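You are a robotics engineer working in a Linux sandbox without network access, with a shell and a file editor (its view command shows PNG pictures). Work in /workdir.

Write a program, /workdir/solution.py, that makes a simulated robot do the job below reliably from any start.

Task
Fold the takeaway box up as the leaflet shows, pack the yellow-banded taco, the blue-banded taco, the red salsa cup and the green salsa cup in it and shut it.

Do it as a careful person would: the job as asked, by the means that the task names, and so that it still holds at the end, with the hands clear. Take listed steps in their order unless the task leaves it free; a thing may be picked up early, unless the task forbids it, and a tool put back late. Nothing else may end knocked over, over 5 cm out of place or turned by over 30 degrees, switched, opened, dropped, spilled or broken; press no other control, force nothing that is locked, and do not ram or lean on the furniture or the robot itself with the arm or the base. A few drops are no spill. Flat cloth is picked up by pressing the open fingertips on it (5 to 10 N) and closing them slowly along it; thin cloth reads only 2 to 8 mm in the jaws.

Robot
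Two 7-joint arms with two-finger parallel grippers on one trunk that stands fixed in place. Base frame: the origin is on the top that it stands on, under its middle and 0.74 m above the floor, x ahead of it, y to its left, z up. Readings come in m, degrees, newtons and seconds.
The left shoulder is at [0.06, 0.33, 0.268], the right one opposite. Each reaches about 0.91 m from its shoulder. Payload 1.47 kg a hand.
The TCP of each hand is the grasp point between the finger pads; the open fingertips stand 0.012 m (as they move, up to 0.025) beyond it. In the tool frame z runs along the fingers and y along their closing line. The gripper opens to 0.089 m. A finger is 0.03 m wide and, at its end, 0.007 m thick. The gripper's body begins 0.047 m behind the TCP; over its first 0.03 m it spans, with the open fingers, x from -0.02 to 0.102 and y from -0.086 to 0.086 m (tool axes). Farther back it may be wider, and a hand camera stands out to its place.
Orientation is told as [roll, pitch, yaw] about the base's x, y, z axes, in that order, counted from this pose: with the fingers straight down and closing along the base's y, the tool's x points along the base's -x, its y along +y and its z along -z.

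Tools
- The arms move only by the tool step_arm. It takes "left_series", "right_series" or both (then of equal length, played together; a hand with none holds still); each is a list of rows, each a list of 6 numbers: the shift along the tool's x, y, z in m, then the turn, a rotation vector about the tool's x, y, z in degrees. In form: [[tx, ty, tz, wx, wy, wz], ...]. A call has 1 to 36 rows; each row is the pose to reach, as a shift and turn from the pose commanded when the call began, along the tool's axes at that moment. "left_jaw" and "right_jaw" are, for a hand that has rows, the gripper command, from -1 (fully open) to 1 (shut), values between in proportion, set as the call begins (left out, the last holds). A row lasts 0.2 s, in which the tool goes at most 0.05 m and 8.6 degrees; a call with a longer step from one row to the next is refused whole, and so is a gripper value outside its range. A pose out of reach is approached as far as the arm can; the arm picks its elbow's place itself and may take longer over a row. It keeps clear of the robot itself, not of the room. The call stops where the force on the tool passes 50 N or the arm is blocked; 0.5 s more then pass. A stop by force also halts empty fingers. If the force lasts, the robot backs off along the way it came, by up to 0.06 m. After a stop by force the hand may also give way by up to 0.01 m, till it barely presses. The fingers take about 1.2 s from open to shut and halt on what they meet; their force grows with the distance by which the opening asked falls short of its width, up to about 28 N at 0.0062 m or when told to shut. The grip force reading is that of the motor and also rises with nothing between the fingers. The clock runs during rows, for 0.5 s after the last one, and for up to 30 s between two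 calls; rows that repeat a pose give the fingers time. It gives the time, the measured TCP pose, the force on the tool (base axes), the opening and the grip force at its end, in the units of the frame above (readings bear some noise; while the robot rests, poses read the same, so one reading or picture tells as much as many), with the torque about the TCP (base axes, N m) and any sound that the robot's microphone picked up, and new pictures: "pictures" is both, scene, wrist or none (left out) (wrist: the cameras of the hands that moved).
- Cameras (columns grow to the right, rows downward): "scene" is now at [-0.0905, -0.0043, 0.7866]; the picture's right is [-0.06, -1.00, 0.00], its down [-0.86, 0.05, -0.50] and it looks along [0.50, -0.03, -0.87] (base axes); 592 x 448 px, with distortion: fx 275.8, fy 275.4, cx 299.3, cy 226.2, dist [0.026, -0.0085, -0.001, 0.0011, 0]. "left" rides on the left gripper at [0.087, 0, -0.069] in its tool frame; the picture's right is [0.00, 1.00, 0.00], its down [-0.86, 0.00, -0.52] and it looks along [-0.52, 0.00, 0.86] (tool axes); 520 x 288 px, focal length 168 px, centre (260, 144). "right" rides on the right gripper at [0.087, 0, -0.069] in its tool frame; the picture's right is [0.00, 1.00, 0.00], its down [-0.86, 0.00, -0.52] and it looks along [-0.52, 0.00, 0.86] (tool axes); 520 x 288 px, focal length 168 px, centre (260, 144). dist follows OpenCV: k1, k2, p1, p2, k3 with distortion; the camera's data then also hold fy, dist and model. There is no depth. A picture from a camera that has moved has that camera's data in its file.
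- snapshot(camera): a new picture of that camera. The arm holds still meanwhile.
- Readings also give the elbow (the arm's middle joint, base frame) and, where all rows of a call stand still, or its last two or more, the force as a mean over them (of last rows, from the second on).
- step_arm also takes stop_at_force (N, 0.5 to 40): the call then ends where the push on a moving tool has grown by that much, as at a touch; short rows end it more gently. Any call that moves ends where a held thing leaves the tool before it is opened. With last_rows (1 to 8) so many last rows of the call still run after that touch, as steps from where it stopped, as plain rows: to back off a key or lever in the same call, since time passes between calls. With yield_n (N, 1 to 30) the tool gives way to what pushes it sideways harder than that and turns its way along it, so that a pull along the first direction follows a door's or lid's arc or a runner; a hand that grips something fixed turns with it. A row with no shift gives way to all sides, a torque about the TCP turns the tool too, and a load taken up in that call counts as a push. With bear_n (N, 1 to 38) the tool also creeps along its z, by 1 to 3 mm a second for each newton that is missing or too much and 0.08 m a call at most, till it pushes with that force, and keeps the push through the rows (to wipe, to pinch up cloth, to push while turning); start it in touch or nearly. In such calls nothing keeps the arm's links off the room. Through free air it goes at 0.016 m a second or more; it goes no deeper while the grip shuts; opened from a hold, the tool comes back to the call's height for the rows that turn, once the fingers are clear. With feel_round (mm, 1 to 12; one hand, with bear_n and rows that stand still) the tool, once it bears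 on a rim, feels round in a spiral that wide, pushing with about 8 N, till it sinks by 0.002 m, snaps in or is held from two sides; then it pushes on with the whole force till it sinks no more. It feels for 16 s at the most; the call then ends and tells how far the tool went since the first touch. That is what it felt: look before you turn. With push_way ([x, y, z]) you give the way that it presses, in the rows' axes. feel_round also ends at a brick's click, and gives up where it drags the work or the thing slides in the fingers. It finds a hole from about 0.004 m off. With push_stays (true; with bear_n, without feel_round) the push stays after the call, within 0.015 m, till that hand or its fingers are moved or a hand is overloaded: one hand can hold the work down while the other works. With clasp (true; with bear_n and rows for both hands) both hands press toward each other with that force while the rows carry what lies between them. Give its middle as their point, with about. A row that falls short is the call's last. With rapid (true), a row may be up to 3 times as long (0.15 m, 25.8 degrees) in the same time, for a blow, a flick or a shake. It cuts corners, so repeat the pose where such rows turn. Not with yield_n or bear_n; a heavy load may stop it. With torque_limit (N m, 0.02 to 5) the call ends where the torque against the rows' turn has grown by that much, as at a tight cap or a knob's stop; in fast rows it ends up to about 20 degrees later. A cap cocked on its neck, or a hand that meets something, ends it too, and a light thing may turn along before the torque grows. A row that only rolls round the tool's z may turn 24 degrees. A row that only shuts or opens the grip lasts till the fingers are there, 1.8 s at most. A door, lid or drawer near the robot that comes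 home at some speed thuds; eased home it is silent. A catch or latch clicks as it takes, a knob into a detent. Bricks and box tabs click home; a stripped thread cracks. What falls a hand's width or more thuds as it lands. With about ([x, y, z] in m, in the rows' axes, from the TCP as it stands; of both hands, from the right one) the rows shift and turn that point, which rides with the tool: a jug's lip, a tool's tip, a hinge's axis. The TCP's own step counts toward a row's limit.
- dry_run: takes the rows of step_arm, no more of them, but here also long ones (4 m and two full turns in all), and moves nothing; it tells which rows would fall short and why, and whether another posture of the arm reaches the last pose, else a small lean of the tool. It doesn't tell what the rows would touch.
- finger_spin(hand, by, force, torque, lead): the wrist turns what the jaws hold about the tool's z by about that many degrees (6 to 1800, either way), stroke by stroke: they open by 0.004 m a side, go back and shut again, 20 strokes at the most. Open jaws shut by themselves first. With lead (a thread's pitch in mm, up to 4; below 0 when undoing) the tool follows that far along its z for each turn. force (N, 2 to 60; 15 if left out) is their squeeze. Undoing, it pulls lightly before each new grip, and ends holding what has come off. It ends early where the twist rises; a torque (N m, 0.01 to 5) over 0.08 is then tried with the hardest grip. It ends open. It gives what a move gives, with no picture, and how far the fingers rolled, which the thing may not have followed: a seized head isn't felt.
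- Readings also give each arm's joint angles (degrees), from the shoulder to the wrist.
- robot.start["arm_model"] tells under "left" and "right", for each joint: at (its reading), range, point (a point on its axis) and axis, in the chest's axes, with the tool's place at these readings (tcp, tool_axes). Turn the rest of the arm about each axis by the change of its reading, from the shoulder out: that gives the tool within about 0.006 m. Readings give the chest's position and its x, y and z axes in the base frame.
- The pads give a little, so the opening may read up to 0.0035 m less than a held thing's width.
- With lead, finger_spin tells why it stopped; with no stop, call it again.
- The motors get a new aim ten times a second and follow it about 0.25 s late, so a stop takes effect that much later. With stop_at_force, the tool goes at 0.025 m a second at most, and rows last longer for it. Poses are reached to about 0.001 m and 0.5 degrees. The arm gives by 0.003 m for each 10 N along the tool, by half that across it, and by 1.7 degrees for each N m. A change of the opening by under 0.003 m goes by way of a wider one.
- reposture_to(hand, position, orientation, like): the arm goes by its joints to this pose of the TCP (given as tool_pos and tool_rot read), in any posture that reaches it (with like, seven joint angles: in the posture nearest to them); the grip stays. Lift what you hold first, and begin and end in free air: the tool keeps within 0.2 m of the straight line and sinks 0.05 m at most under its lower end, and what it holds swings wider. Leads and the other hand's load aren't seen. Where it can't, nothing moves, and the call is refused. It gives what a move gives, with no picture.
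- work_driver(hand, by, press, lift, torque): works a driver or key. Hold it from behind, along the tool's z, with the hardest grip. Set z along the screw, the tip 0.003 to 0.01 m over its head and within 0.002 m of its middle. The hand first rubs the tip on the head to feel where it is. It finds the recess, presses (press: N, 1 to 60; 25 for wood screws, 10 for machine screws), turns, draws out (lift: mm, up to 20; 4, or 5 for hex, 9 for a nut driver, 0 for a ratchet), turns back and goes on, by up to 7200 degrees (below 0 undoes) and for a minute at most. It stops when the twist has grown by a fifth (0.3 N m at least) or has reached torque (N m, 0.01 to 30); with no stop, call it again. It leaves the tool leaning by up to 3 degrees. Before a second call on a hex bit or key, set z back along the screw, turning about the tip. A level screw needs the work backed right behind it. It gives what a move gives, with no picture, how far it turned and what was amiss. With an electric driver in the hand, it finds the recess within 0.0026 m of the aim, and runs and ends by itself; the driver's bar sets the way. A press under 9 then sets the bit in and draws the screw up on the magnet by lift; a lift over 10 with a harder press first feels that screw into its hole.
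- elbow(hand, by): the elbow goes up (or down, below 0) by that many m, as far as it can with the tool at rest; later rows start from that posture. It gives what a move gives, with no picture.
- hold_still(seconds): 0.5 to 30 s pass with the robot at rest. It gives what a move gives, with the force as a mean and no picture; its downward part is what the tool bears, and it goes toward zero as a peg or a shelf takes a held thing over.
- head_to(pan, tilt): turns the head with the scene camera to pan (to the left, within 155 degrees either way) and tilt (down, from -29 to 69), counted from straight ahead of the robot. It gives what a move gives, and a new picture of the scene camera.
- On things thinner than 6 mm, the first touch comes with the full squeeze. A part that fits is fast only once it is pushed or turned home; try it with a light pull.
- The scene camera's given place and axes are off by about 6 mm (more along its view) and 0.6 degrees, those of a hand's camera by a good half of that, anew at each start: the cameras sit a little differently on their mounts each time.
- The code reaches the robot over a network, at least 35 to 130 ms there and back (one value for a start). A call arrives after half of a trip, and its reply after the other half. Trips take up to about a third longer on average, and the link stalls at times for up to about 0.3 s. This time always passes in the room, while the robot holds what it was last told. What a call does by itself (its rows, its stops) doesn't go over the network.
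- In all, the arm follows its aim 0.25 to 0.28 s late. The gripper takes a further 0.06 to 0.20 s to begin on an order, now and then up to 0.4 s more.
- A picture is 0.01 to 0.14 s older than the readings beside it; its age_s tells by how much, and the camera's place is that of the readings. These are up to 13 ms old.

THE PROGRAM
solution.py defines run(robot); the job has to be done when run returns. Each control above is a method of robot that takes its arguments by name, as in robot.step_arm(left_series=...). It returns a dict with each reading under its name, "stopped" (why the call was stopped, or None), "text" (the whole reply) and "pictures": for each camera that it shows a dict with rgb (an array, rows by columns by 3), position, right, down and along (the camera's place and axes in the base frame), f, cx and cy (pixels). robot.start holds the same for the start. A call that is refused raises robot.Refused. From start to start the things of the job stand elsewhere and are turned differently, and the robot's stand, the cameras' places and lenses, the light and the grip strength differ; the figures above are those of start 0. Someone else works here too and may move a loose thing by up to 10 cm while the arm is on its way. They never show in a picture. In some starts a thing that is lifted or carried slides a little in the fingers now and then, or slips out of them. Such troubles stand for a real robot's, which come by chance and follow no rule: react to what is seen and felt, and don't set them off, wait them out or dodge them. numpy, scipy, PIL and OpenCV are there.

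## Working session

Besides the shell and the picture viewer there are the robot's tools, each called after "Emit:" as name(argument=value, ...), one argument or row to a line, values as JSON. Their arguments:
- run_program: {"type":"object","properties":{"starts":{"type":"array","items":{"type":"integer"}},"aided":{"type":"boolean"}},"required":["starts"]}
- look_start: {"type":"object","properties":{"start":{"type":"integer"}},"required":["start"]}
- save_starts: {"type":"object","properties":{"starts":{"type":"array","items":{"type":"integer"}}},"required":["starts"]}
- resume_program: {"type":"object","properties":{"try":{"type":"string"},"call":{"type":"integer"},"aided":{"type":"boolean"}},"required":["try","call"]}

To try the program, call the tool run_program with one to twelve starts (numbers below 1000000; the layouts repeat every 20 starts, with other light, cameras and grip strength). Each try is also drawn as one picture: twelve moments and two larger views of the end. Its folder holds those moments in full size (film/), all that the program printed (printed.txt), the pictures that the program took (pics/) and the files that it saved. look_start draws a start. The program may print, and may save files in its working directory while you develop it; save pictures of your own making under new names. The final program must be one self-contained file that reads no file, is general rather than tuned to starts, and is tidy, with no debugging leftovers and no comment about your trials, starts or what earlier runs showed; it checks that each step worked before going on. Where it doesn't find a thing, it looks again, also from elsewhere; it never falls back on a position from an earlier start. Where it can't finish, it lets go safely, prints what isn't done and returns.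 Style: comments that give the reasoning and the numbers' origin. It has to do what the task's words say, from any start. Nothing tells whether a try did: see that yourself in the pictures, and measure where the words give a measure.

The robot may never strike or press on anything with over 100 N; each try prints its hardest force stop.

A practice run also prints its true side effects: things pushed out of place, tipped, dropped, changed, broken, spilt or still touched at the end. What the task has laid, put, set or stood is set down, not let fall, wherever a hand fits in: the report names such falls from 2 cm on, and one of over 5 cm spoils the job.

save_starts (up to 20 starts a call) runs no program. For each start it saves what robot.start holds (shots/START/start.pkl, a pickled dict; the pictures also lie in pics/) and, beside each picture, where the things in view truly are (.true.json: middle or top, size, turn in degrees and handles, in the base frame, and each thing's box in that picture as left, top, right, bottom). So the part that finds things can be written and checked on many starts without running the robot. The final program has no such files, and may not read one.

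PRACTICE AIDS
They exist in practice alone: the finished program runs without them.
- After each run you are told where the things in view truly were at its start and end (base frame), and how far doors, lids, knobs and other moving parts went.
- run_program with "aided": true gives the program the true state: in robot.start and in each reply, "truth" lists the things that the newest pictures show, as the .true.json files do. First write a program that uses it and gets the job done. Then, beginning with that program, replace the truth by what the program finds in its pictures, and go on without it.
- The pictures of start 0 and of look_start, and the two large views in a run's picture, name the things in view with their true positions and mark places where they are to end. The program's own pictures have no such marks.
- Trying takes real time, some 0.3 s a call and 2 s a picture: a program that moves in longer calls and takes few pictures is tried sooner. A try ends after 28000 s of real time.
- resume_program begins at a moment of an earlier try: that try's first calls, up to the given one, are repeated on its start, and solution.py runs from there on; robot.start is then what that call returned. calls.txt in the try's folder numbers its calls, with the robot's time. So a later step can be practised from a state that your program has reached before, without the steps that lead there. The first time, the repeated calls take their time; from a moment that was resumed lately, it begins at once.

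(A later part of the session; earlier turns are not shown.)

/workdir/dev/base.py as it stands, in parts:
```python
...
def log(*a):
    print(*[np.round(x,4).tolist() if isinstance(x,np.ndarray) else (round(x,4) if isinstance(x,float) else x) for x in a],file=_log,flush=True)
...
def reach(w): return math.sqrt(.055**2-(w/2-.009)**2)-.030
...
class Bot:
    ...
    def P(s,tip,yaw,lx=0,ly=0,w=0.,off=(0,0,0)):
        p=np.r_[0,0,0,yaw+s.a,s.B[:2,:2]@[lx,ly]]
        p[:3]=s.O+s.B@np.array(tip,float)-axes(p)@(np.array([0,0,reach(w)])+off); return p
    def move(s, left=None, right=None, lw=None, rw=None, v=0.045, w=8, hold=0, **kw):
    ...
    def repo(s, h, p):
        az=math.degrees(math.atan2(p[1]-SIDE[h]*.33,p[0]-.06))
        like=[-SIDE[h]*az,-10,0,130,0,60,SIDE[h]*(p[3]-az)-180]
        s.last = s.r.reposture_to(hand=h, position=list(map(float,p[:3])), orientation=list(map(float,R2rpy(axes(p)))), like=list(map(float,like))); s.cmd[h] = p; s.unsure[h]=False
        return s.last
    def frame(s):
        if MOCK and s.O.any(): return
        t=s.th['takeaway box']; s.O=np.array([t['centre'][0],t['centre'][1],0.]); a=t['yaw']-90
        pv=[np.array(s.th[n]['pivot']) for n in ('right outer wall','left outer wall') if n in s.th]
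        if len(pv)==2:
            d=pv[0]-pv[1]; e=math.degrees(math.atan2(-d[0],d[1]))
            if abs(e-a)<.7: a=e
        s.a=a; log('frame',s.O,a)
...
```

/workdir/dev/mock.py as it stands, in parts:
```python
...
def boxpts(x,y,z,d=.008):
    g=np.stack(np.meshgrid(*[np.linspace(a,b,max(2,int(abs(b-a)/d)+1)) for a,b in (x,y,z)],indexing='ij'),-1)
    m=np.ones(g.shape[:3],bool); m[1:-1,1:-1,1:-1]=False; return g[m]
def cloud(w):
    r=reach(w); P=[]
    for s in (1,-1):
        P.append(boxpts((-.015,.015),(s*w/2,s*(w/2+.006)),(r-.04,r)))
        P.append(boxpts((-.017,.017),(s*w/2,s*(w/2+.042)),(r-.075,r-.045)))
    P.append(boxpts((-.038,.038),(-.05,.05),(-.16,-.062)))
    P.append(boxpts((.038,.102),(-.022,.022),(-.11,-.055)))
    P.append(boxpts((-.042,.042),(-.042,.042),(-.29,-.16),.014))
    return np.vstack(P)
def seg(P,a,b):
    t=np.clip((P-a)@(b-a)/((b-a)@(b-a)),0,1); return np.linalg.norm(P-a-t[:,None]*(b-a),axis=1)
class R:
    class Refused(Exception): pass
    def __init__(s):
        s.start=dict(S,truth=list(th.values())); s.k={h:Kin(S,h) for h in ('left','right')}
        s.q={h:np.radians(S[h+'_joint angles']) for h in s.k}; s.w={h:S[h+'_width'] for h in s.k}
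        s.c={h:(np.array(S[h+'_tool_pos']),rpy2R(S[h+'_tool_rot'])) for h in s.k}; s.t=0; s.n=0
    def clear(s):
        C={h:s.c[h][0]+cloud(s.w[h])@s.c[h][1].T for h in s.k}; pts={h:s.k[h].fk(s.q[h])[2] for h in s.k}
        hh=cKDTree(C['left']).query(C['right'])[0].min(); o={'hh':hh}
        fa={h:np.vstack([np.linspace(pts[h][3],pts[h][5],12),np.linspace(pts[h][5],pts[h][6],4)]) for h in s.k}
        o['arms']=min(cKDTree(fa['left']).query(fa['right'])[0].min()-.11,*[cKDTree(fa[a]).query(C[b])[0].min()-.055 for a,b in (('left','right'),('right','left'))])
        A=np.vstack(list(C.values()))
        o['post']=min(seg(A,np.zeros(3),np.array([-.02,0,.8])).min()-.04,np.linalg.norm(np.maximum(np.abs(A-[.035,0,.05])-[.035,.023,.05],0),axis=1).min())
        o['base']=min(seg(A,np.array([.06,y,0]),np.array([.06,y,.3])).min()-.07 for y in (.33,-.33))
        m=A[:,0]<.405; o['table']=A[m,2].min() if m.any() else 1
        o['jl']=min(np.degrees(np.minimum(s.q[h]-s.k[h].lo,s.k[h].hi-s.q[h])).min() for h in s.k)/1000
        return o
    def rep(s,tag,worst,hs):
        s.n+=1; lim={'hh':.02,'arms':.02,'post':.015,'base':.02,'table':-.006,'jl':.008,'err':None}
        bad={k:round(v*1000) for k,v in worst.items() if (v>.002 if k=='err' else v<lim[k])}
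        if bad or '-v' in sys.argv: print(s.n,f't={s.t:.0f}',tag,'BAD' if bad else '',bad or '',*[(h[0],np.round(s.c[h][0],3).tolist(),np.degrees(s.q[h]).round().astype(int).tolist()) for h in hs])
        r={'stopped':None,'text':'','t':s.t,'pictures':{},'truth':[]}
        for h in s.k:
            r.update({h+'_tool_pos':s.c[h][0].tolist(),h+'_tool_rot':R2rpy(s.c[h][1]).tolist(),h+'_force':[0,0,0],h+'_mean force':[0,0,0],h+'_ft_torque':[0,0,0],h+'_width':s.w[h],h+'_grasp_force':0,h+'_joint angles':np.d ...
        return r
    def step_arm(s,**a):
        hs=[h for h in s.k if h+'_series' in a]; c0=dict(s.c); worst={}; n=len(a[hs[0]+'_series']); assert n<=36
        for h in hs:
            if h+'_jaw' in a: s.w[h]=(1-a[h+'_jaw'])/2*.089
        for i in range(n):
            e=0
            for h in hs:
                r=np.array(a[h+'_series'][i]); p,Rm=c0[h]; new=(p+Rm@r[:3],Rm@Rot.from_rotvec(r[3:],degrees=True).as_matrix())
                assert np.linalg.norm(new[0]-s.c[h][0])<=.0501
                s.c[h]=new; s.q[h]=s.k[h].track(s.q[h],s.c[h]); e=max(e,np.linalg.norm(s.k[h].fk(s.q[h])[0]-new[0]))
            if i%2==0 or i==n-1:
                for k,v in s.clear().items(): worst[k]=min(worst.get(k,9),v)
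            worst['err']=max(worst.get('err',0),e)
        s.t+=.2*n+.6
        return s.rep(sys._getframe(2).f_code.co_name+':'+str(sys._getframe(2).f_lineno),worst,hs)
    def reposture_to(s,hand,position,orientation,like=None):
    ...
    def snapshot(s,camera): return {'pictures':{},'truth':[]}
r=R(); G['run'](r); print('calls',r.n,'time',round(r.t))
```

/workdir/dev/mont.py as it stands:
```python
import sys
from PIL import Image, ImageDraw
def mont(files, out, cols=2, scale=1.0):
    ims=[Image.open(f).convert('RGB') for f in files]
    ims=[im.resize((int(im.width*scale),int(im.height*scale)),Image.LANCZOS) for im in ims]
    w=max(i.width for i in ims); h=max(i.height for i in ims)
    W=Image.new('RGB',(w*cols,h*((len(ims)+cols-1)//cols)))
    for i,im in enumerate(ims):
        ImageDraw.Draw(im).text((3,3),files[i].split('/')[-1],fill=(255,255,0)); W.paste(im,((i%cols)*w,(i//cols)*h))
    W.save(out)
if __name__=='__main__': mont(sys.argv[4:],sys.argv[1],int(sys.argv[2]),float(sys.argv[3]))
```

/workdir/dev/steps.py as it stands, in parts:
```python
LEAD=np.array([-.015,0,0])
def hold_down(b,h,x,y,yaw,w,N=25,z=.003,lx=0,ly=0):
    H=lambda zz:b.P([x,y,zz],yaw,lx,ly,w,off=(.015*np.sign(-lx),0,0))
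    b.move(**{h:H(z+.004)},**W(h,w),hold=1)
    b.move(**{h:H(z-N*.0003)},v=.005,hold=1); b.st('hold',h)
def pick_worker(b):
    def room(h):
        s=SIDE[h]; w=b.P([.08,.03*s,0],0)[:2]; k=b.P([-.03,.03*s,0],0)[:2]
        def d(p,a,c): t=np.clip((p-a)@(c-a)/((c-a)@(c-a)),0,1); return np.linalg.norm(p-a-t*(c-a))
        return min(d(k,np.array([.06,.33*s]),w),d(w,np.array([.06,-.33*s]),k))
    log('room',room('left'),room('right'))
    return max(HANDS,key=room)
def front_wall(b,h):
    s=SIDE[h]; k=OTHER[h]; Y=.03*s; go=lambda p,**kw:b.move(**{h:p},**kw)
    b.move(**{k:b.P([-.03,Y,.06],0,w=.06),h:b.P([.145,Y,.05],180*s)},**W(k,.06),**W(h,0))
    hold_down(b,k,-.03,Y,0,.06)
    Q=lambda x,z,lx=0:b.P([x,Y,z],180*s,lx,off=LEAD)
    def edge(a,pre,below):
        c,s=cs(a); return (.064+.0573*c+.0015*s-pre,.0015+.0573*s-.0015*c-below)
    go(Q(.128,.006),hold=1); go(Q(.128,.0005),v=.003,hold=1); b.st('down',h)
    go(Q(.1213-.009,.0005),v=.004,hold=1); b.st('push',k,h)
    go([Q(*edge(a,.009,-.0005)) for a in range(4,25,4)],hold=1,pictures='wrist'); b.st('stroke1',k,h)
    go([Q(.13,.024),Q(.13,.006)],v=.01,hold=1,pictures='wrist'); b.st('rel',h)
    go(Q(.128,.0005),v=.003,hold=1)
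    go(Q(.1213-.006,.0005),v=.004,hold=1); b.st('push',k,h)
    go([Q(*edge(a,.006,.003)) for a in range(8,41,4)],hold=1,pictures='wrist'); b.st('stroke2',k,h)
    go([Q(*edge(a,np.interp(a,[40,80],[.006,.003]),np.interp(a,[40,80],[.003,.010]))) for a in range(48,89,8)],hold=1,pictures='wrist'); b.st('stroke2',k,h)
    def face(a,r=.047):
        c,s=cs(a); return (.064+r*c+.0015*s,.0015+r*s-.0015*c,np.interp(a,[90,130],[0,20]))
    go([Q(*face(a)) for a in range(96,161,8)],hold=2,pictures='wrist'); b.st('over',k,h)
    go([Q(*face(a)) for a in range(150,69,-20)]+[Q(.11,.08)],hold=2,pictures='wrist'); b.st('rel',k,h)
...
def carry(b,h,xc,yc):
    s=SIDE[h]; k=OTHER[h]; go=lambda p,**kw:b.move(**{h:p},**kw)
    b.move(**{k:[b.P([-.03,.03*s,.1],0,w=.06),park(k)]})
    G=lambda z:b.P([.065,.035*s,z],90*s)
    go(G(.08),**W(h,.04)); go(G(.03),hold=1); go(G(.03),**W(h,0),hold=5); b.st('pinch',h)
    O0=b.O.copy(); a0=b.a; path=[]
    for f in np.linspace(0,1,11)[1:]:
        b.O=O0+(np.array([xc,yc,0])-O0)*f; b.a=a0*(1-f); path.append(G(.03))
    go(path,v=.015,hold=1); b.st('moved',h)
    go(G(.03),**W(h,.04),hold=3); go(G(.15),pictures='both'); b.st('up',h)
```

Emit:
run_program(
  starts=[9],
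  aided=true,
)

```text
start 9: the program ran to its end; ended at 50 s after 23 calls; force stops 0; side effects: none; picture: runs/017_start9/film.png
truly, at the start (base frame, m): takeaway box middle [0.252, 0.03, 0.002], turned 53.0 degrees; yellow-banded taco middle [0.269, -0.341, 0.014], turned 116.0 degrees; takeaway box inside top [0.248, 0.032, 0.003], turned 53.0 degrees; blue-banded taco middle [0.076, -0.187, 0.014], turned 151.0 degrees; red salsa cup middle [0.239, 0.415, 0.015], turned 137.0 degrees; green salsa cup middle [0.327, 0.348, 0.015], turned 154.0 degrees; takeaway box front wall middle [0.326, -0.026, 0.002], turned to 0.0 degrees (shut 90.0, open 0.0); takeaway box right front ear middle [0.399, 0.074, 0.002], turned to -0.0 degrees (shut 90.0, open 0.0); takeaway box right inner wall middle [0.367, 0.183, 0.002], turned to 0.0 degrees (shut 90.0, open 0.0); takeaway box left front ear middle [0.251, -0.124, 0.002], turned to -0.0 degrees (shut 90.0, open 0.0); takeaway box right wall top middle [0.348, 0.158, 0.002], turned to 0.0 degrees (shut 90.0, open 0.0); takeaway box right outer wall middle [0.328, 0.132, 0.002], turned to 0.0 degrees (shut 90.0, open 0.0); takeaway box right back ear middle [0.252, 0.184, 0.002], turned to 0.0 degrees (shut 90.0, open 0.0); takeaway box right lid wing middle [0.168, 0.228, 0.002], turned to 0.0 degrees (shut 90.0, open 0.0); takeaway box left outer wall middle [0.175, -0.072, 0.002], turned to 0.0 degrees (shut 90.0, open 0.0); takeaway box left wall top middle [0.156, -0.098, 0.002], turned to 0.0 degrees (shut 90.0, open 0.0)
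truly, at the end (base frame, m): takeaway box middle [0.243, 0.035, 0.002], turned 53.0 degrees; yellow-banded taco middle [0.269, -0.341, 0.014], turned 116.0 degrees; takeaway box inside top [0.24, 0.038, 0.003], turned 53.0 degrees; blue-banded taco middle [0.076, -0.187, 0.014], turned 151.0 degrees; red salsa cup middle [0.239, 0.415, 0.015], turned 137.0 degrees; green salsa cup middle [0.327, 0.348, 0.015], turned 154.0 degrees; takeaway box right inner wall middle [0.36, 0.188, 0.002], turned to -0.0 degrees (shut 90.0, open 0.0); takeaway box right wall top middle [0.34, 0.162, 0.002], turned to -0.0 degrees (shut 90.0, open 0.0); takeaway box front wall middle [0.317, -0.021, 0.002], turned to 0.0 degrees (shut 90.0, open 0.0); takeaway box right front ear middle [0.391, 0.078, 0.002], turned to 0.0 degrees (shut 90.0, open 0.0); takeaway box right back ear middle [0.245, 0.189, 0.002], turned to 0.0 degrees (shut 90.0, open 0.0); takeaway box right outer wall middle [0.321, 0.137, 0.002], turned to 0.0 degrees (shut 90.0, open 0.0); takeaway box right lid wing middle [0.161, 0.235, 0.002], turned to 0.0 degrees (shut 90.0, open 0.0); takeaway box left front ear middle [0.241, -0.118, 0.002], turned to 0.0 degrees (shut 90.0, open 0.0); takeaway box back wall middle [0.169, 0.092, 0.002], turned to 0.0 degrees (shut 90.0, open 0.0); takeaway box lid middle [0.097, 0.148, 0.002], turned to 0.0 degrees (shut 90.0, open 0.0)
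truly, parts that move: takeaway box front wall turns from 90 (shut) to 0 (open) degrees: 0 at the start, 0 to 0.1 on the way, 0 at the end; takeaway box right front ear turns from 90 (shut) to 0 (open) degrees: -0 at the start, -0 to -0 on the way, 0 at the end; takeaway box right inner wall turns from 90 (shut) to 0 (open) degrees: 0 at the start, 0 to 0 on the way, -0 at the end; takeaway box left front ear turns from 90 (shut) to 0 (open) degrees: -0 at the start, -0 to -0 on the way, 0 at the end; takeaway box right wall top turns from 90 (shut) to 0 (open) degrees: 0 at the start, 0 to 0 on the way, -0 at the end; takeaway box right outer wall turns from 90 (shut) to 0 (open) degrees: 0 at the start, 0 to 0 on the way, 0 at the end; takeaway box right back ear turns from 90 (shut) to 0 (open) degrees: 0 at the start, 0 to 0 on the way, 0 at the end; takeaway box right lid wing turns from 90 (shut) to 0 (open) degrees: 0 at the start, 0 to 0 on the way, 0 at the end
```

```bash
cd /workdir; cat $(ls -d runs/* | tail -1)/log.txt
```

```text
frame [0.252, 0.03, 0.0] -36.9282
room 0.0245 0.1099
hold t10.6 L[-29.2,-30.8,2.5] F[-4.6,2.4,17.9] w62 
   !! ['stopped in row 2 (left hand): the held thing left the tool; the commanded pose is now the measured one']
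down t13.3 R[142.2,-29.9,0.6] F[-0.1,0.0,1.0] w0 
push t14.9 L[-28.6,-31.9,4.1] F[-0.4,0.3,0.3] w60 R[127.2,-30.9,0.7] F[0.2,-0.2,0.2] w0 
stroke1 t16.9 L[-28.6,-31.9,4.1] F[1.5,0.2,0.3] w60 R[122.6,-30.1,22.8] F[-0.5,-0.9,0.4] w0  box=[(0.244,0.035,0.002,53.0,0)]
rel t18.7 R[144.3,-30.2,6.0] F[-0.2,0.1,0.0] w0  box=[(0.244,0.035,0.002,53.0,0)]
push t21.5 L[-28.6,-31.9,4.1] F[0.9,0.4,0.4] w60 R[130.3,-30.6,0.4] F[0.2,-0.3,-0.7] w0 
stroke2 t24.1 L[-28.5,-31.8,4.1] F[-0.1,-0.5,0.4] w60 R[118.6,-30.4,33.0] F[-0.1,0.1,0.2] w0  box=[(0.244,0.035,0.002,53.0,0)]
stroke2 t26.1 L[-28.6,-31.9,4.1] F[-0.3,-0.5,-1.1] w60 R[79.8,-29.7,49.2] F[-0.4,-0.7,0.2] w0  box=[(0.244,0.035,0.002,53.0,0)]
over t29.4 L[-30.3,-30.8,2.8] F[-3.3,1.0,0.3] w61 R[36.2,-26.8,22.6] F[5.8,-2.1,18.4] w0  box=[(0.243,0.036,0.002,53.0,0)]
   !! ['stopped in row 4 (left hand): the held thing left the tool; the commanded pose is now the measured one']
rel t30.6 L[-27.7,-31.8,8.3] F[0.1,0.9,0.8] w75 R[43.9,-30.2,30.3] F[-0.3,0.1,-0.6] w0  box=[(0.243,0.035,0.002,53.0,0)]
frame [0.243, 0.035, 0.0] -37.3918
pinch t41.8 R[64.8,-35.8,28.4] F[-0.1,-1.0,-0.6] w0 
moved t46.5 R[64.5,-35.3,29.6] F[-0.5,0.1,-0.2] w0 
up t49.9 R[62.8,-34.4,149.4] F[0.6,-0.4,0.4] w40  box=[(0.243,0.035,0.002,53.0,0)]
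```

```bash
cd /workdir; ls runs/017_start9/film runs/017_start9/pics | tr '\n' ' '; cat runs/017_start9/calls.txt | tr '\n' ';'; python dev/mont.py /tmp/m.png 2 1.2 runs/017_start9/film/*0[3-8]*
```

```text
runs/017_start9/film: 00_0s.png 01_6s.png 02_12s.png 03_19s.png 04_24s.png 05_29s.png 06_29s.png 07_35s.png 08_42s.png 09_49s.png 10_50s.png 11_50s.png  runs/017_start9/pics: 000_left.json 000_left.png 000_right.json 000_right.png 000_scene.json 000_scene.png 011_right.json 011_right.png 012_right.json 012_right.png 016_right.json 016_right.png 018_right.json 018_right.png 019_right.json 019_right.png 021_right.json 021_right.png 031_right.json 031_right.png 031_scene.json 031_scene.png 1 4.0 s reposture_to;2 5.7 s reposture_to;3 7.5 s step_arm;4 8.7 s step_arm;5 10.6 s step_arm;6 11.9 s step_arm;7 13.3 s step_arm;8 14.9 s step_arm;9 16.9 s step_arm;10 18.7 s step_arm;11 19.9 s step_arm;12 21.5 s step_arm;13 24.1 s step_arm;14 26.1 s step_arm;15 29.4 s step_arm;16 30.6 s step_arm;17 35.0 s step_arm;18 38.0 s step_arm;19 39.1 s step_arm;20 41.8 s step_arm;21 46.5 s step_arm;22 48.5 s step_arm;23 49.9 s step_arm;
```

View /tmp/m.png

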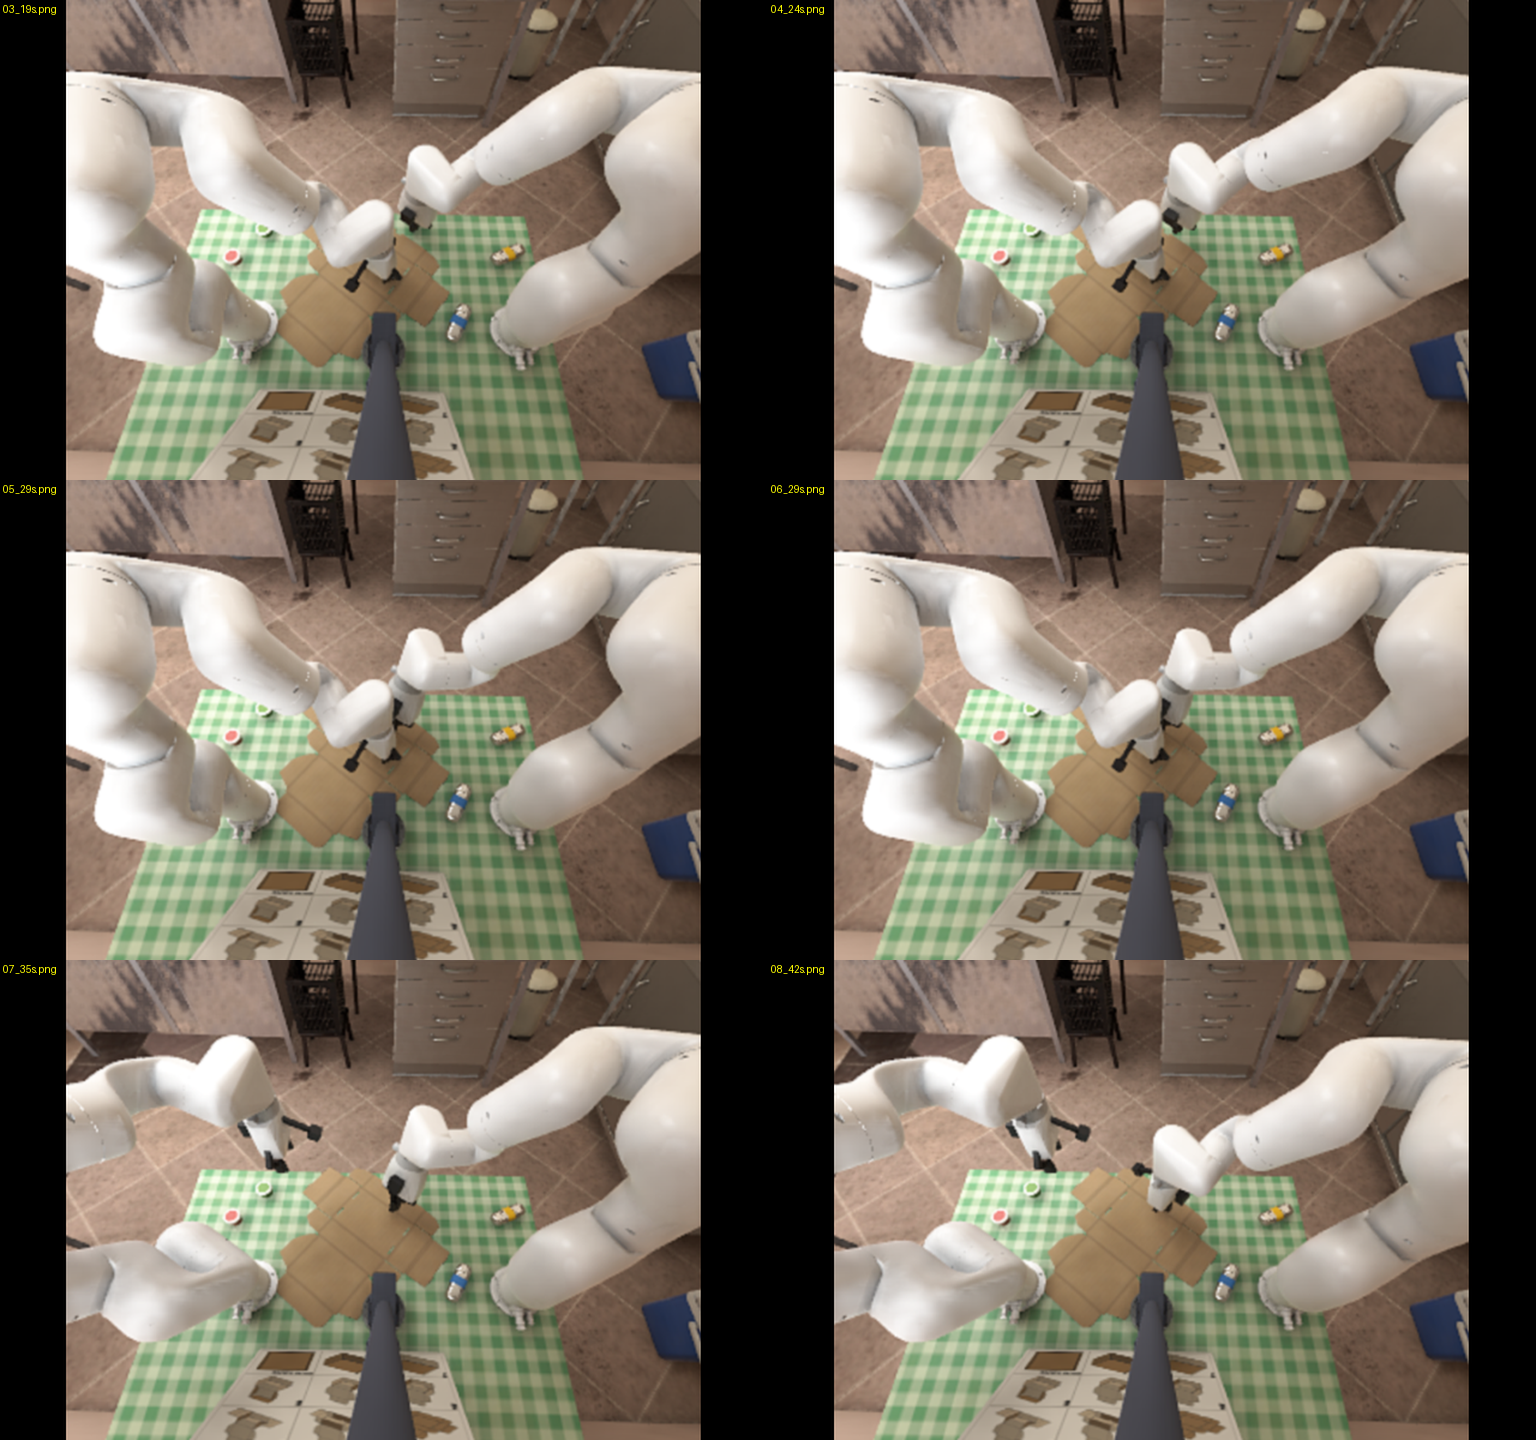

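```bash
cd /workdir; python - <<'E'
from PIL import Image
a=Image.open('runs/017_start9/film/05_29s.png'); print(a.size)
w,h=a.size; a=a.crop((int(w*.38),int(h*.28),int(w*.68),int(h*.68))).resize((800,650),Image.LANCZOS)
b=Image.open('runs/017_start9/pics/019_right.png').resize((780,432)); c=Image.open('runs/017_start9/pics/021_right.png').resize((780,432))
W=Image.new('RGB',(1580,864)); W.paste(a,(0,0)); W.paste(b,(800,0)); W.paste(c,(800,432)); W.save('/tmp/m.png')
E
```

```text
(640, 400)
```

View /tmp/m.png

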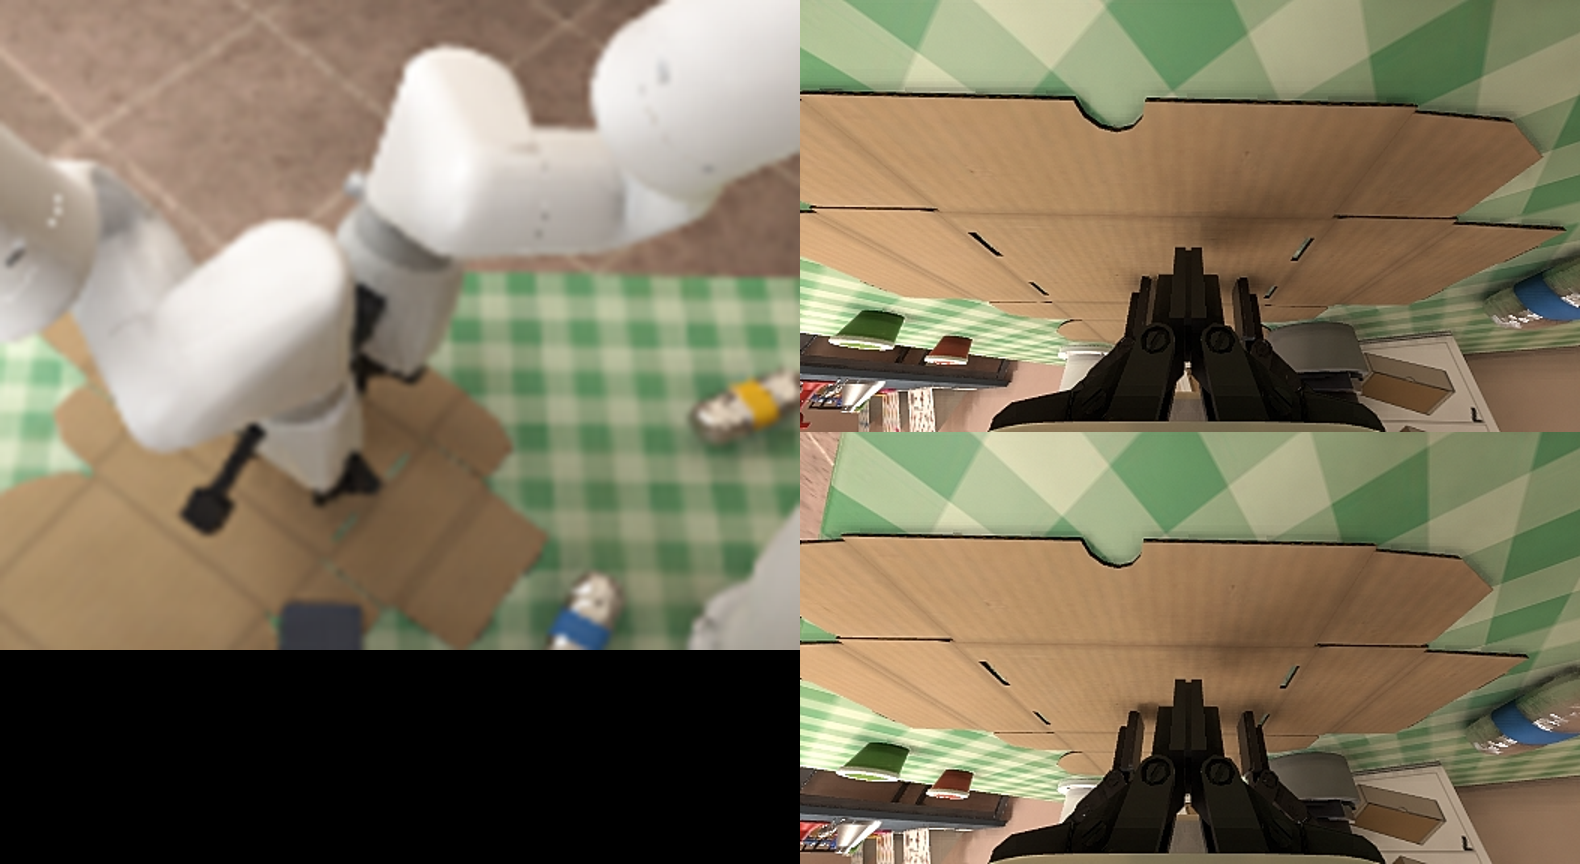

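```bash
cd /workdir; cat > dev/e1.py <<'E'
def run(robot):
    b=Bot(robot); b.O=np.array([.252,.03,0]); b.a=-37; Y=-.03
    def st(t): b.st(t,'left'); log('    gf',b.last['left_grasp_force'],b.last['left_width'])
    st('start')
    Q=lambda x,z,lx=0:b.P([x,Y,z],-180,lx,off=LEAD)
    for w in (.06,.089):
        H=lambda zz:b.P([-.03,Y,zz],0,0,0,w)
        b.move(left=H(.007),lw=w,hold=4); st('open')
        b.move(left=H(-.0045),v=.005,hold=1); st('press')
        for i in range(4):
            b.move(right=Q(.14,.03+.01*(i%2))); st('r')
    b.move(left=H(.1))
    b.O[:]=0; b.a=0
    b.move(left=b.P([.35,.18,.2],90,0,0),right=b.P([.35,-.12,.08],-180))
    b.move(left=b.P([.35,.12,.23],270,0,59),pictures='wrist')
E
cat dev/base.py dev/steps.py dev/e1.py > solution.py; python dev/mock.py 9 solution.py -v | tail -4
```

```text
13 t=21 run:174   ('l', [0.21, 0.024, 0.112], [59, -14, 5, 153, 2, 41, -154])
14 t=25 run:176   ('l', [0.35, 0.18, 0.224], [23, -28, 4, 144, 2, 64, -65]) ('r', [0.35, -0.12, 0.104], [29, -9, 7, 150, 2, 40, 35])
15 t=30 run:177   ('l', [0.35, 0.141, 0.242], [3, -29, -3, 156, 64, 71, 57])
calls 15 time 30
```

```bash
cd /workdir; sed -i 's/right=b.P(\[.35,-.12,.08\],-180))/right=b.P([.35,-.0,.03],-180))/; s/b.move(left=b.P(\[.35,.12,.23\],270,0,59),pictures=.wrist.)/b.move(left=b.P([.35,.12,.20],270,0,59),pictures="wrist"); b.move(right=b.P([.35,0,.03],-90),rw=.089,hold=2); robot.snapshot(camera="left"); log(b.last["right_tool_pos"])/' dev/e1.py; cat dev/base.py dev/steps.py dev/e1.py > solution.py; python dev/mock.py 9 solution.py | tail -3
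```

```text
14 t=25 run:176 BAD {'hh': 13} ('l', [0.35, 0.18, 0.224], [23, -28, 4, 144, 2, 64, -65]) ('r', [0.35, 0.0, 0.054], [33, 12, 16, 135, -6, 33, 53])
calls 16 time 33
```

Emit:
resume_program(
  try="017_start9",
  call=4,
  aided=true,
)

```text
start 9: the program ran to its end; ended at 35 s after 17 calls; force stops 0; side effects: none; picture: runs/018_start9/film.png
truly, at the start (base frame, m): takeaway box middle [0.252, 0.03, 0.002], turned 53.0 degrees; yellow-banded taco middle [0.269, -0.341, 0.014], turned 116.0 degrees; takeaway box inside top [0.248, 0.032, 0.003], turned 53.0 degrees; blue-banded taco middle [0.076, -0.187, 0.014], turned 151.0 degrees; red salsa cup middle [0.239, 0.415, 0.015], turned 137.0 degrees; green salsa cup middle [0.327, 0.348, 0.015], turned 154.0 degrees; takeaway box front wall middle [0.326, -0.026, 0.002], turned to 0.0 degrees (shut 90.0, open 0.0); takeaway box right front ear middle [0.399, 0.074, 0.002], turned to -0.0 degrees (shut 90.0, open 0.0); takeaway box right inner wall middle [0.367, 0.183, 0.002], turned to 0.0 degrees (shut 90.0, open 0.0); takeaway box left front ear middle [0.251, -0.124, 0.002], turned to -0.0 degrees (shut 90.0, open 0.0); takeaway box right wall top middle [0.348, 0.158, 0.002], turned to 0.0 degrees (shut 90.0, open 0.0); takeaway box right outer wall middle [0.328, 0.132, 0.002], turned to 0.0 degrees (shut 90.0, open 0.0); takeaway box right back ear middle [0.252, 0.184, 0.002], turned to 0.0 degrees (shut 90.0, open 0.0); takeaway box right lid wing middle [0.168, 0.228, 0.002], turned to 0.0 degrees (shut 90.0, open 0.0); takeaway box left outer wall middle [0.175, -0.072, 0.002], turned to 0.0 degrees (shut 90.0, open 0.0); takeaway box left wall top middle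 [0.156, -0.098, 0.002], turned to 0.0 degrees (shut 90.0, open 0.0)
truly, at the end (base frame, m): takeaway box middle [0.252, 0.03, 0.002], turned 53.0 degrees; yellow-banded taco middle [0.269, -0.341, 0.014], turned 116.0 degrees; takeaway box inside top [0.249, 0.032, 0.003], turned 53.0 degrees; blue-banded taco middle [0.076, -0.187, 0.014], turned 151.0 degrees; red salsa cup middle [0.239, 0.415, 0.015], turned 137.0 degrees; green salsa cup middle [0.327, 0.348, 0.015], turned 154.0 degrees; takeaway box front wall middle [0.326, -0.026, 0.002], turned to 0.0 degrees (shut 90.0, open 0.0); takeaway box right front ear middle [0.4, 0.073, 0.002], turned to -0.0 degrees (shut 90.0, open 0.0); takeaway box right outer wall middle [0.329, 0.132, 0.002], turned to 0.0 degrees (shut 90.0, open 0.0); takeaway box left front ear middle [0.251, -0.124, 0.002], turned to 0.0 degrees (shut 90.0, open 0.0); takeaway box right wall top middle [0.348, 0.157, 0.002], turned to -0.0 degrees (shut 90.0, open 0.0); takeaway box right inner wall middle [0.367, 0.183, 0.002], turned to -0.0 degrees (shut 90.0, open 0.0); takeaway box left outer wall middle [0.176, -0.072, 0.002], turned to 0.0 degrees (shut 90.0, open 0.0); takeaway box back wall middle [0.178, 0.085, 0.002], turned to 0.0 degrees (shut 90.0, open 0.0); takeaway box right back ear middle [0.253, 0.183, 0.002], turned to 0.0 degrees (shut 90.0, open 0.0); takeaway box left wall top middle [0.156, -0.098, 0.002], turned to -0.0 degrees (shut 90.0, open 0.0)
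truly, parts that move: takeaway box front wall turns from 90 (shut) to 0 (open) degrees: 0 at the start, 0 to 0 on the way, 0 at the end; takeaway box right front ear turns from 90 (shut) to 0 (open) degrees: -0 at the start, -0 to -0 on the way, -0 at the end; takeaway box right inner wall turns from 90 (shut) to 0 (open) degrees: 0 at the start, 0 to 0 on the way, -0 at the end; takeaway box left front ear turns from 90 (shut) to 0 (open) degrees: -0 at the start, -0 to -0 on the way, 0 at the end; takeaway box right wall top turns from 90 (shut) to 0 (open) degrees: 0 at the start, 0 to 0 on the way, -0 at the end; takeaway box right outer wall turns from 90 (shut) to 0 (open) degrees: 0 at the start, 0 to 0 on the way, 0 at the end; takeaway box right back ear turns from 90 (shut) to 0 (open) degrees: 0 at the start, 0 to 0 on the way, 0 at the end; takeaway box right lid wing turns from 90 (shut) to 0 (open) degrees: 0 at the start, 0 to 0 on the way, 0 at the end
```

```bash
cd /workdir; d=$(ls -d runs/* | tail -1); cat $d/log.txt; python dev/mont.py /tmp/m.png 1 2.4 $(ls $d/pics/*left.png | tail -2)
```

```text
start t8.4 L[-31.0,-28.6,7.1] F[-0.4,0.6,1.0] w60 
    gf 0.1 0.06
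open t10.0 L[-29.3,-30.7,7.0] F[0.0,-0.2,-0.4] w60 
    gf 0.1 0.06
press t11.9 L[-27.9,-31.8,2.9] F[-5.4,2.8,17.5] w61 
    gf 5.5 0.0606
r t12.7 L[-27.9,-31.8,2.9] F[-7.0,2.3,18.6] w61 
    gf 6.5 0.0611
r t13.5 L[-27.9,-31.8,2.9] F[-7.4,1.2,20.0] w61 
    gf 6.4 0.0611
r t14.3 L[-27.9,-31.8,2.9] F[-7.0,2.7,19.8] w61 
    gf 6.5 0.0611
r t15.1 L[-27.8,-31.9,2.9] F[-7.0,1.8,19.8] w61 
    gf 6.7 0.0611
open t16.6 L[-29.4,-31.8,7.4] F[-0.4,0.3,0.3] w89 
    gf 0.0 0.089
press t18.0 L[-28.9,-32.4,2.9] F[-6.9,1.7,19.7] w89 
    gf 0.9 0.0894
r t18.8 L[-28.9,-32.4,2.9] F[-6.2,2.9,18.1] w89 
    gf 0.3 0.0894
r t19.6 L[-28.9,-32.4,2.9] F[-6.4,2.5,19.1] w89 
    gf 0.1 0.0894
r t20.4 L[-28.7,-32.4,2.9] F[-6.6,2.4,20.1] w89 
    gf 0.8 0.0894
r t21.2 L[-28.7,-32.4,2.9] F[-6.6,2.1,20.0] w89 
    gf 0.8 0.0894
[0.35, -0.0006, 0.0539]
```

View /tmp/m.png

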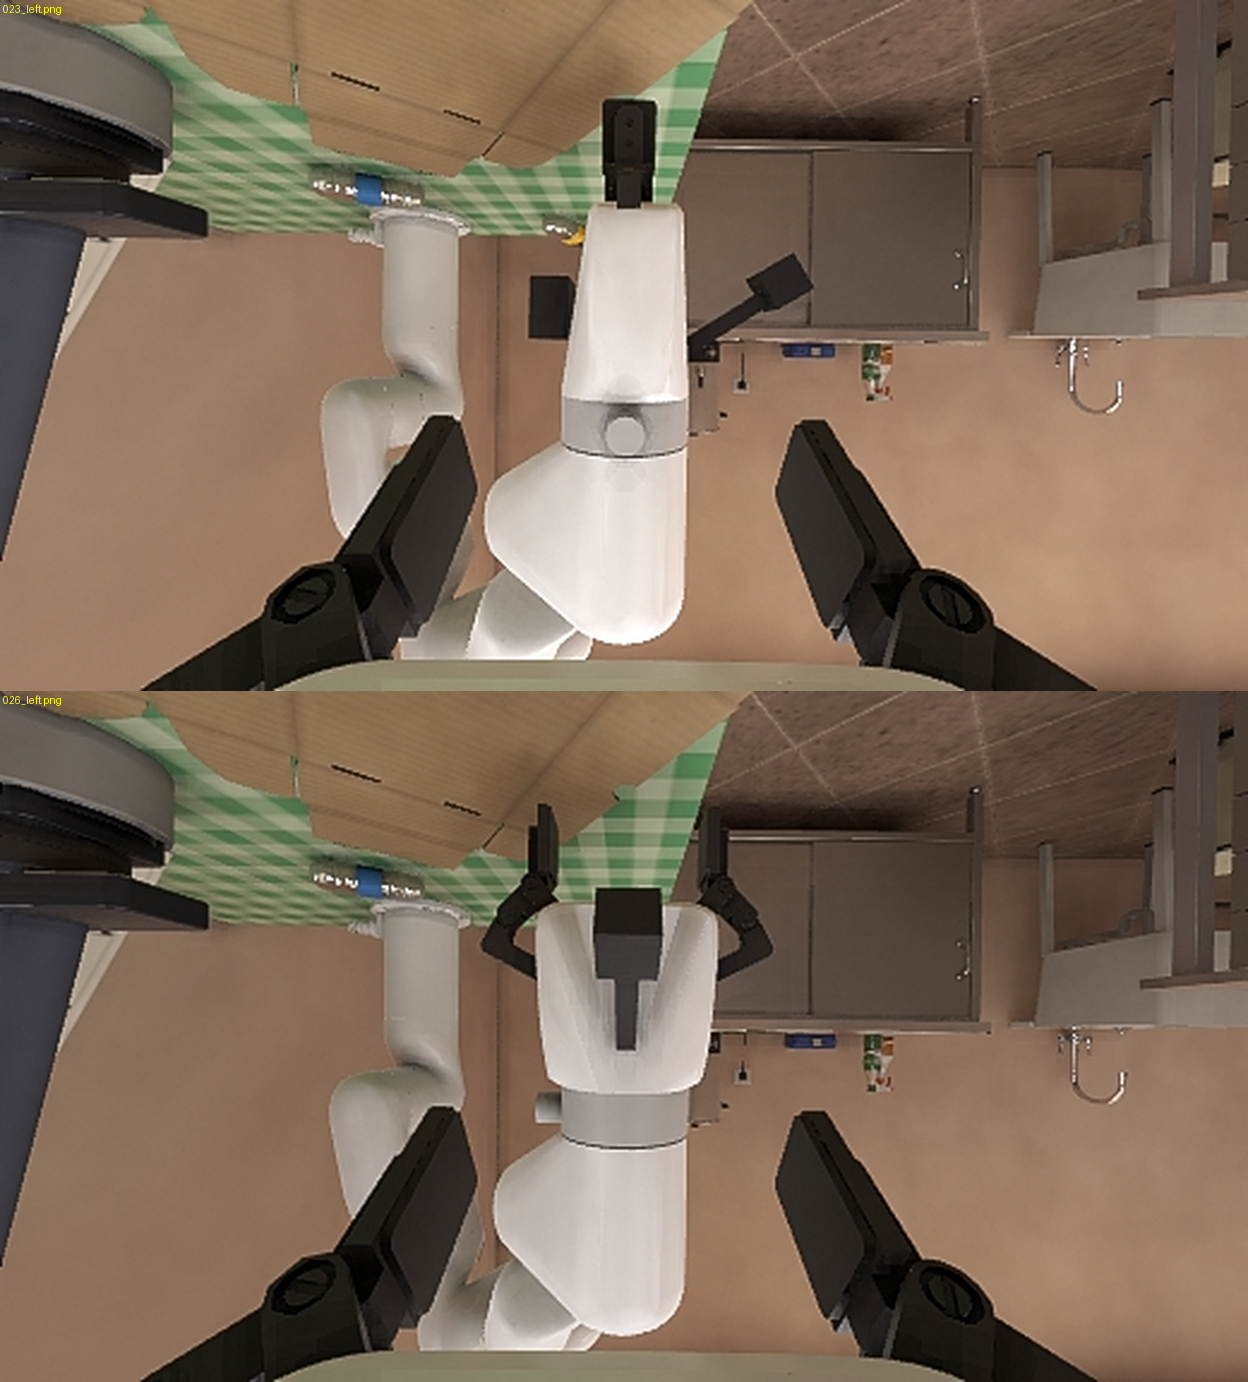

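```bash
cd /workdir; python - <<'E'
m=open('dev/mock.py').read()
a=m.index("def cloud(w):"); b=m.index("def seg(")
m=m[:a]+'''def cloud(w):
    r=reach(w); P=[]; t=.0245
    for s in (1,-1):
        P.append(boxpts((-.015,.015),(s*w/2,s*(w/2+.006)),(r-.012,r)))
        P.append(boxpts((-.015,.015),(s*w/2,s*(w/2+.014)),(r-.045,r-.012)))
        P.append(boxpts((-.012,.012),(s*w/2,s*(w/2+.042)),(-.075,-.045)))
    P.append(boxpts((-.025,.025),(-.053,.053),(t-.1,t-.062)))
    P.append(boxpts((-.036,.036),(-.05,.05),(t-.18,t-.1)))
    P.append(boxpts((-.056,-.03),(-.02,.02),(t-.145,t-.107)))
    P.append(boxpts((.073,.112),(-.012,.012),(t-.127,t-.094)))
    P.append(boxpts((.038,.075),(-.005,.005),(t-.15,t-.12)))
    P.append(boxpts((-.036,.036),(-.036,.036),(t-.32,t-.18),.014))
    return np.vstack(P)
'''+m[b:]
m=m.replace("min()-.11,","min()-.10,").replace("min()-.055 for","min()-.05 for")
m=m.replace("s.n+=1; lim={'hh':.02,'arms':.02,","s.n+=1; lim={'hh':.015,'arms':.015,")
m=m.replace("        if bad or '-v'","        for k,v in bad.items(): s.sum[(tag,k)]=min(s.sum.get((tag,k),99),v) if k!='err' else v\n        if '-v'")
m=m.replace("s.t=0; s.n=0","s.t=0; s.n=0; s.sum={}").replace("print('calls',r.n,'time',round(r.t))","print(start,'calls',r.n,'time',round(r.t),*[f'{t}/{k}={v}' for (t,k),v in r.sum.items()])")
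m=m.replace("return s.rep(sys._getframe(2).f_code.co_name+':'+str(sys._getframe(2).f_lineno),worst,hs)","f=sys._getframe(2)\n        while f.f_code.co_name in('<lambda>','go','hold_down'): f=f.f_back\n        return s.rep(f.f_code.co_name+(':'+str(f.f_lineno) if '-v' in sys.argv or '-l' in sys.argv else ''),worst,hs)")
open('dev/mock.py','w').write(m)
s=open('dev/steps.py').read()
s=s.replace("""    H=lambda zz:b.P([x,y,zz],yaw,lx,ly,w,off=(.015*np.sign(-lx),0,0))""","""    H=lambda zz:b.P([x,y,zz],yaw,lx,ly,w,off=(.015*np.sign(-lx*math.cos(math.radians(yaw))),0,0))""")
s=s.replace("""b.move(**{k:b.P([-.03,Y,.06],0,w=.06),h:b.P([.145,Y,.05],180*s)},**W(k,.06),**W(h,0))
    hold_down(b,k,-.03,Y,0,.06)""","""b.move(**{k:b.P([-.02,Y,.06],0,-14,w=.089),h:b.P([.145,Y,.05],180*s)},**W(k,.089),**W(h,0))
    hold_down(b,k,-.035,Y,0,.089,N=30,lx=-14)""")
s=s.replace("np.interp(a,[90,130],[0,20])","np.interp(a,[40,100],[0,21])")
s=s.replace("np.interp(a,[40,80],[.003,.010])))","np.interp(a,[40,80],[.003,.010])),np.interp(a,[40,100],[0,21]))")
s=s.replace("b.P([-.03,.03*s,.1],0,w=.06)","b.P([-.03,.03*s,.1],0,-14,w=.089)")
open('dev/steps.py','w').write(s)
E
cat > dev/e1.py <<'E'
def run(robot):
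    b=Bot(robot); edge=.411
    b.frame(); h=pick_worker(b); k=OTHER[h]
    b.repo(h,np.array([.42,.22*SIDE[h],.2,180*SIDE[h],0,0]))
    b.repo(k,b.P([-.03,0,.15],0))
    front_wall(b,h)
    b.frame()
    carry(b,h,edge-.04,0)
E
cat dev/base.py dev/steps.py dev/e1.py > solution.py; for i in 9 19 6 11 15 2 3 18; do python dev/mock.py $i; done
```

```text
9 calls 23 time 48 front_wall/table=-6
19 calls 23 time 48
6 calls 23 time 48 front_wall/post=8 carry/post=8 carry/jl=7
11 calls 23 time 48 carry/jl=6
15 calls 23 time 48
2 calls 23 time 47
3 calls 23 time 48 carry/hh=2 carry/arms=12
18 calls 23 time 48 carry/hh=2 carry/arms=11
```

Emit:
resume_program(
  try="017_start9",
  call=2,
  aided=true,
)

```text
start 9: the program ran to its end; ended at 50 s after 23 calls; force stops 0; side effects: none; picture: runs/019_start9/film.png
truly, at the start (base frame, m): takeaway box middle [0.252, 0.03, 0.002], turned 53.0 degrees; yellow-banded taco middle [0.269, -0.341, 0.014], turned 116.0 degrees; takeaway box inside top [0.248, 0.032, 0.003], turned 53.0 degrees; blue-banded taco middle [0.076, -0.187, 0.014], turned 151.0 degrees; red salsa cup middle [0.239, 0.415, 0.015], turned 137.0 degrees; green salsa cup middle [0.327, 0.348, 0.015], turned 154.0 degrees; takeaway box front wall middle [0.326, -0.026, 0.002], turned to 0.0 degrees (shut 90.0, open 0.0); takeaway box right front ear middle [0.399, 0.074, 0.002], turned to -0.0 degrees (shut 90.0, open 0.0); takeaway box right inner wall middle [0.367, 0.183, 0.002], turned to 0.0 degrees (shut 90.0, open 0.0); takeaway box left front ear middle [0.251, -0.124, 0.002], turned to -0.0 degrees (shut 90.0, open 0.0); takeaway box right wall top middle [0.348, 0.158, 0.002], turned to 0.0 degrees (shut 90.0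, open 0.0); takeaway box right outer wall middle [0.328, 0.132, 0.002], turned to 0.0 degrees (shut 90.0, open 0.0); takeaway box right back ear middle [0.252, 0.184, 0.002], turned to 0.0 degrees (shut 90.0, open 0.0); takeaway box right lid wing middle [0.168, 0.228, 0.002], turned to 0.0 degrees (shut 90.0, open 0.0); takeaway box left outer wall middle [0.175, -0.072, 0.002], turned to 0.0 degrees (shut 90.0, open 0.0); takeaway box left wall top middle [0.156, -0.098, 0.002], turned to 0.0 degrees (shut 90.0, open 0.0)
truly, at the end (base frame, m): takeaway box middle [0.372, 0.0, 0.002], turned 90.0 degrees; yellow-banded taco middle [0.269, -0.341, 0.014], turned 116.0 degrees; takeaway box inside top [0.368, 0.0, 0.003], turned 90.0 degrees; blue-banded taco middle [0.076, -0.187, 0.014], turned 151.0 degrees; red salsa cup middle [0.239, 0.415, 0.015], turned 137.0 degrees; green salsa cup middle [0.327, 0.348, 0.015], turned 154.0 degrees; takeaway box front wall middle [0.443, -0.001, 0.029], turned to 76.4 degrees (shut 90.0, open 0.0); takeaway box left front ear middle [0.45, -0.123, 0.027], turned to -17.1 degrees (shut 90.0, open 0.0); takeaway box right inner wall middle [0.373, 0.191, 0.002], turned to -0.0 degrees (shut 90.0, open 0.0); takeaway box right wall top middle [0.373, 0.159, 0.002], turned to -0.0 degrees (shut 90.0, open 0.0); takeaway box left outer wall middle [0.372, -0.128, 0.002], turned to 0.2 degrees (shut 90.0, open 0.0); takeaway box right front ear middle [0.451, 0.121, 0.027], turned to -17.1 degrees (shut 90.0, open 0.0); takeaway box right outer wall middle [0.373, 0.127, 0.002], turned to 0.1 degrees (shut 90.0, open 0.0); takeaway box left wall top middle [0.371, -0.16, 0.002], turned to -0.0 degrees (shut 90.0, open 0.0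); takeaway box right back ear middle [0.281, 0.123, 0.002], turned to 0.0 degrees (shut 90.0, open 0.0); takeaway box back wall middle [0.279, 0.0, 0.002], turned to -0.0 degrees (shut 90.0, open 0.0)
truly, parts that move: takeaway box front wall turns from 90 (shut) to 0 (open) degrees: 0 at the start, 0 to 149.4 on the way, 76.4 at the end; takeaway box right front ear turns from 90 (shut) to 0 (open) degrees: -0 at the start, -34.7 to -0 on the way, -17.1 at the end; takeaway box right inner wall turns from 90 (shut) to 0 (open) degrees: 0 at the start, 0 to 0 on the way, -0 at the end; takeaway box left front ear turns from 90 (shut) to 0 (open) degrees: -0 at the start, -34.7 to -0 on the way, -17.1 at the end; takeaway box right wall top turns from 90 (shut) to 0 (open) degrees: 0 at the start, 0 to 0 on the way, -0 at the end; takeaway box right outer wall turns from 90 (shut) to 0 (open) degrees: 0 at the start, 0 to 0.1 on the way, 0.1 at the end; takeaway box right back ear turns from 90 (shut) to 0 (open) degrees: 0 at the start, 0 to 0 on the way, 0 at the end; takeaway box right lid wing turns from 90 (shut) to 0 (open) degrees: 0 at the start, 0 to 0 on the way, 0 at the end
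```

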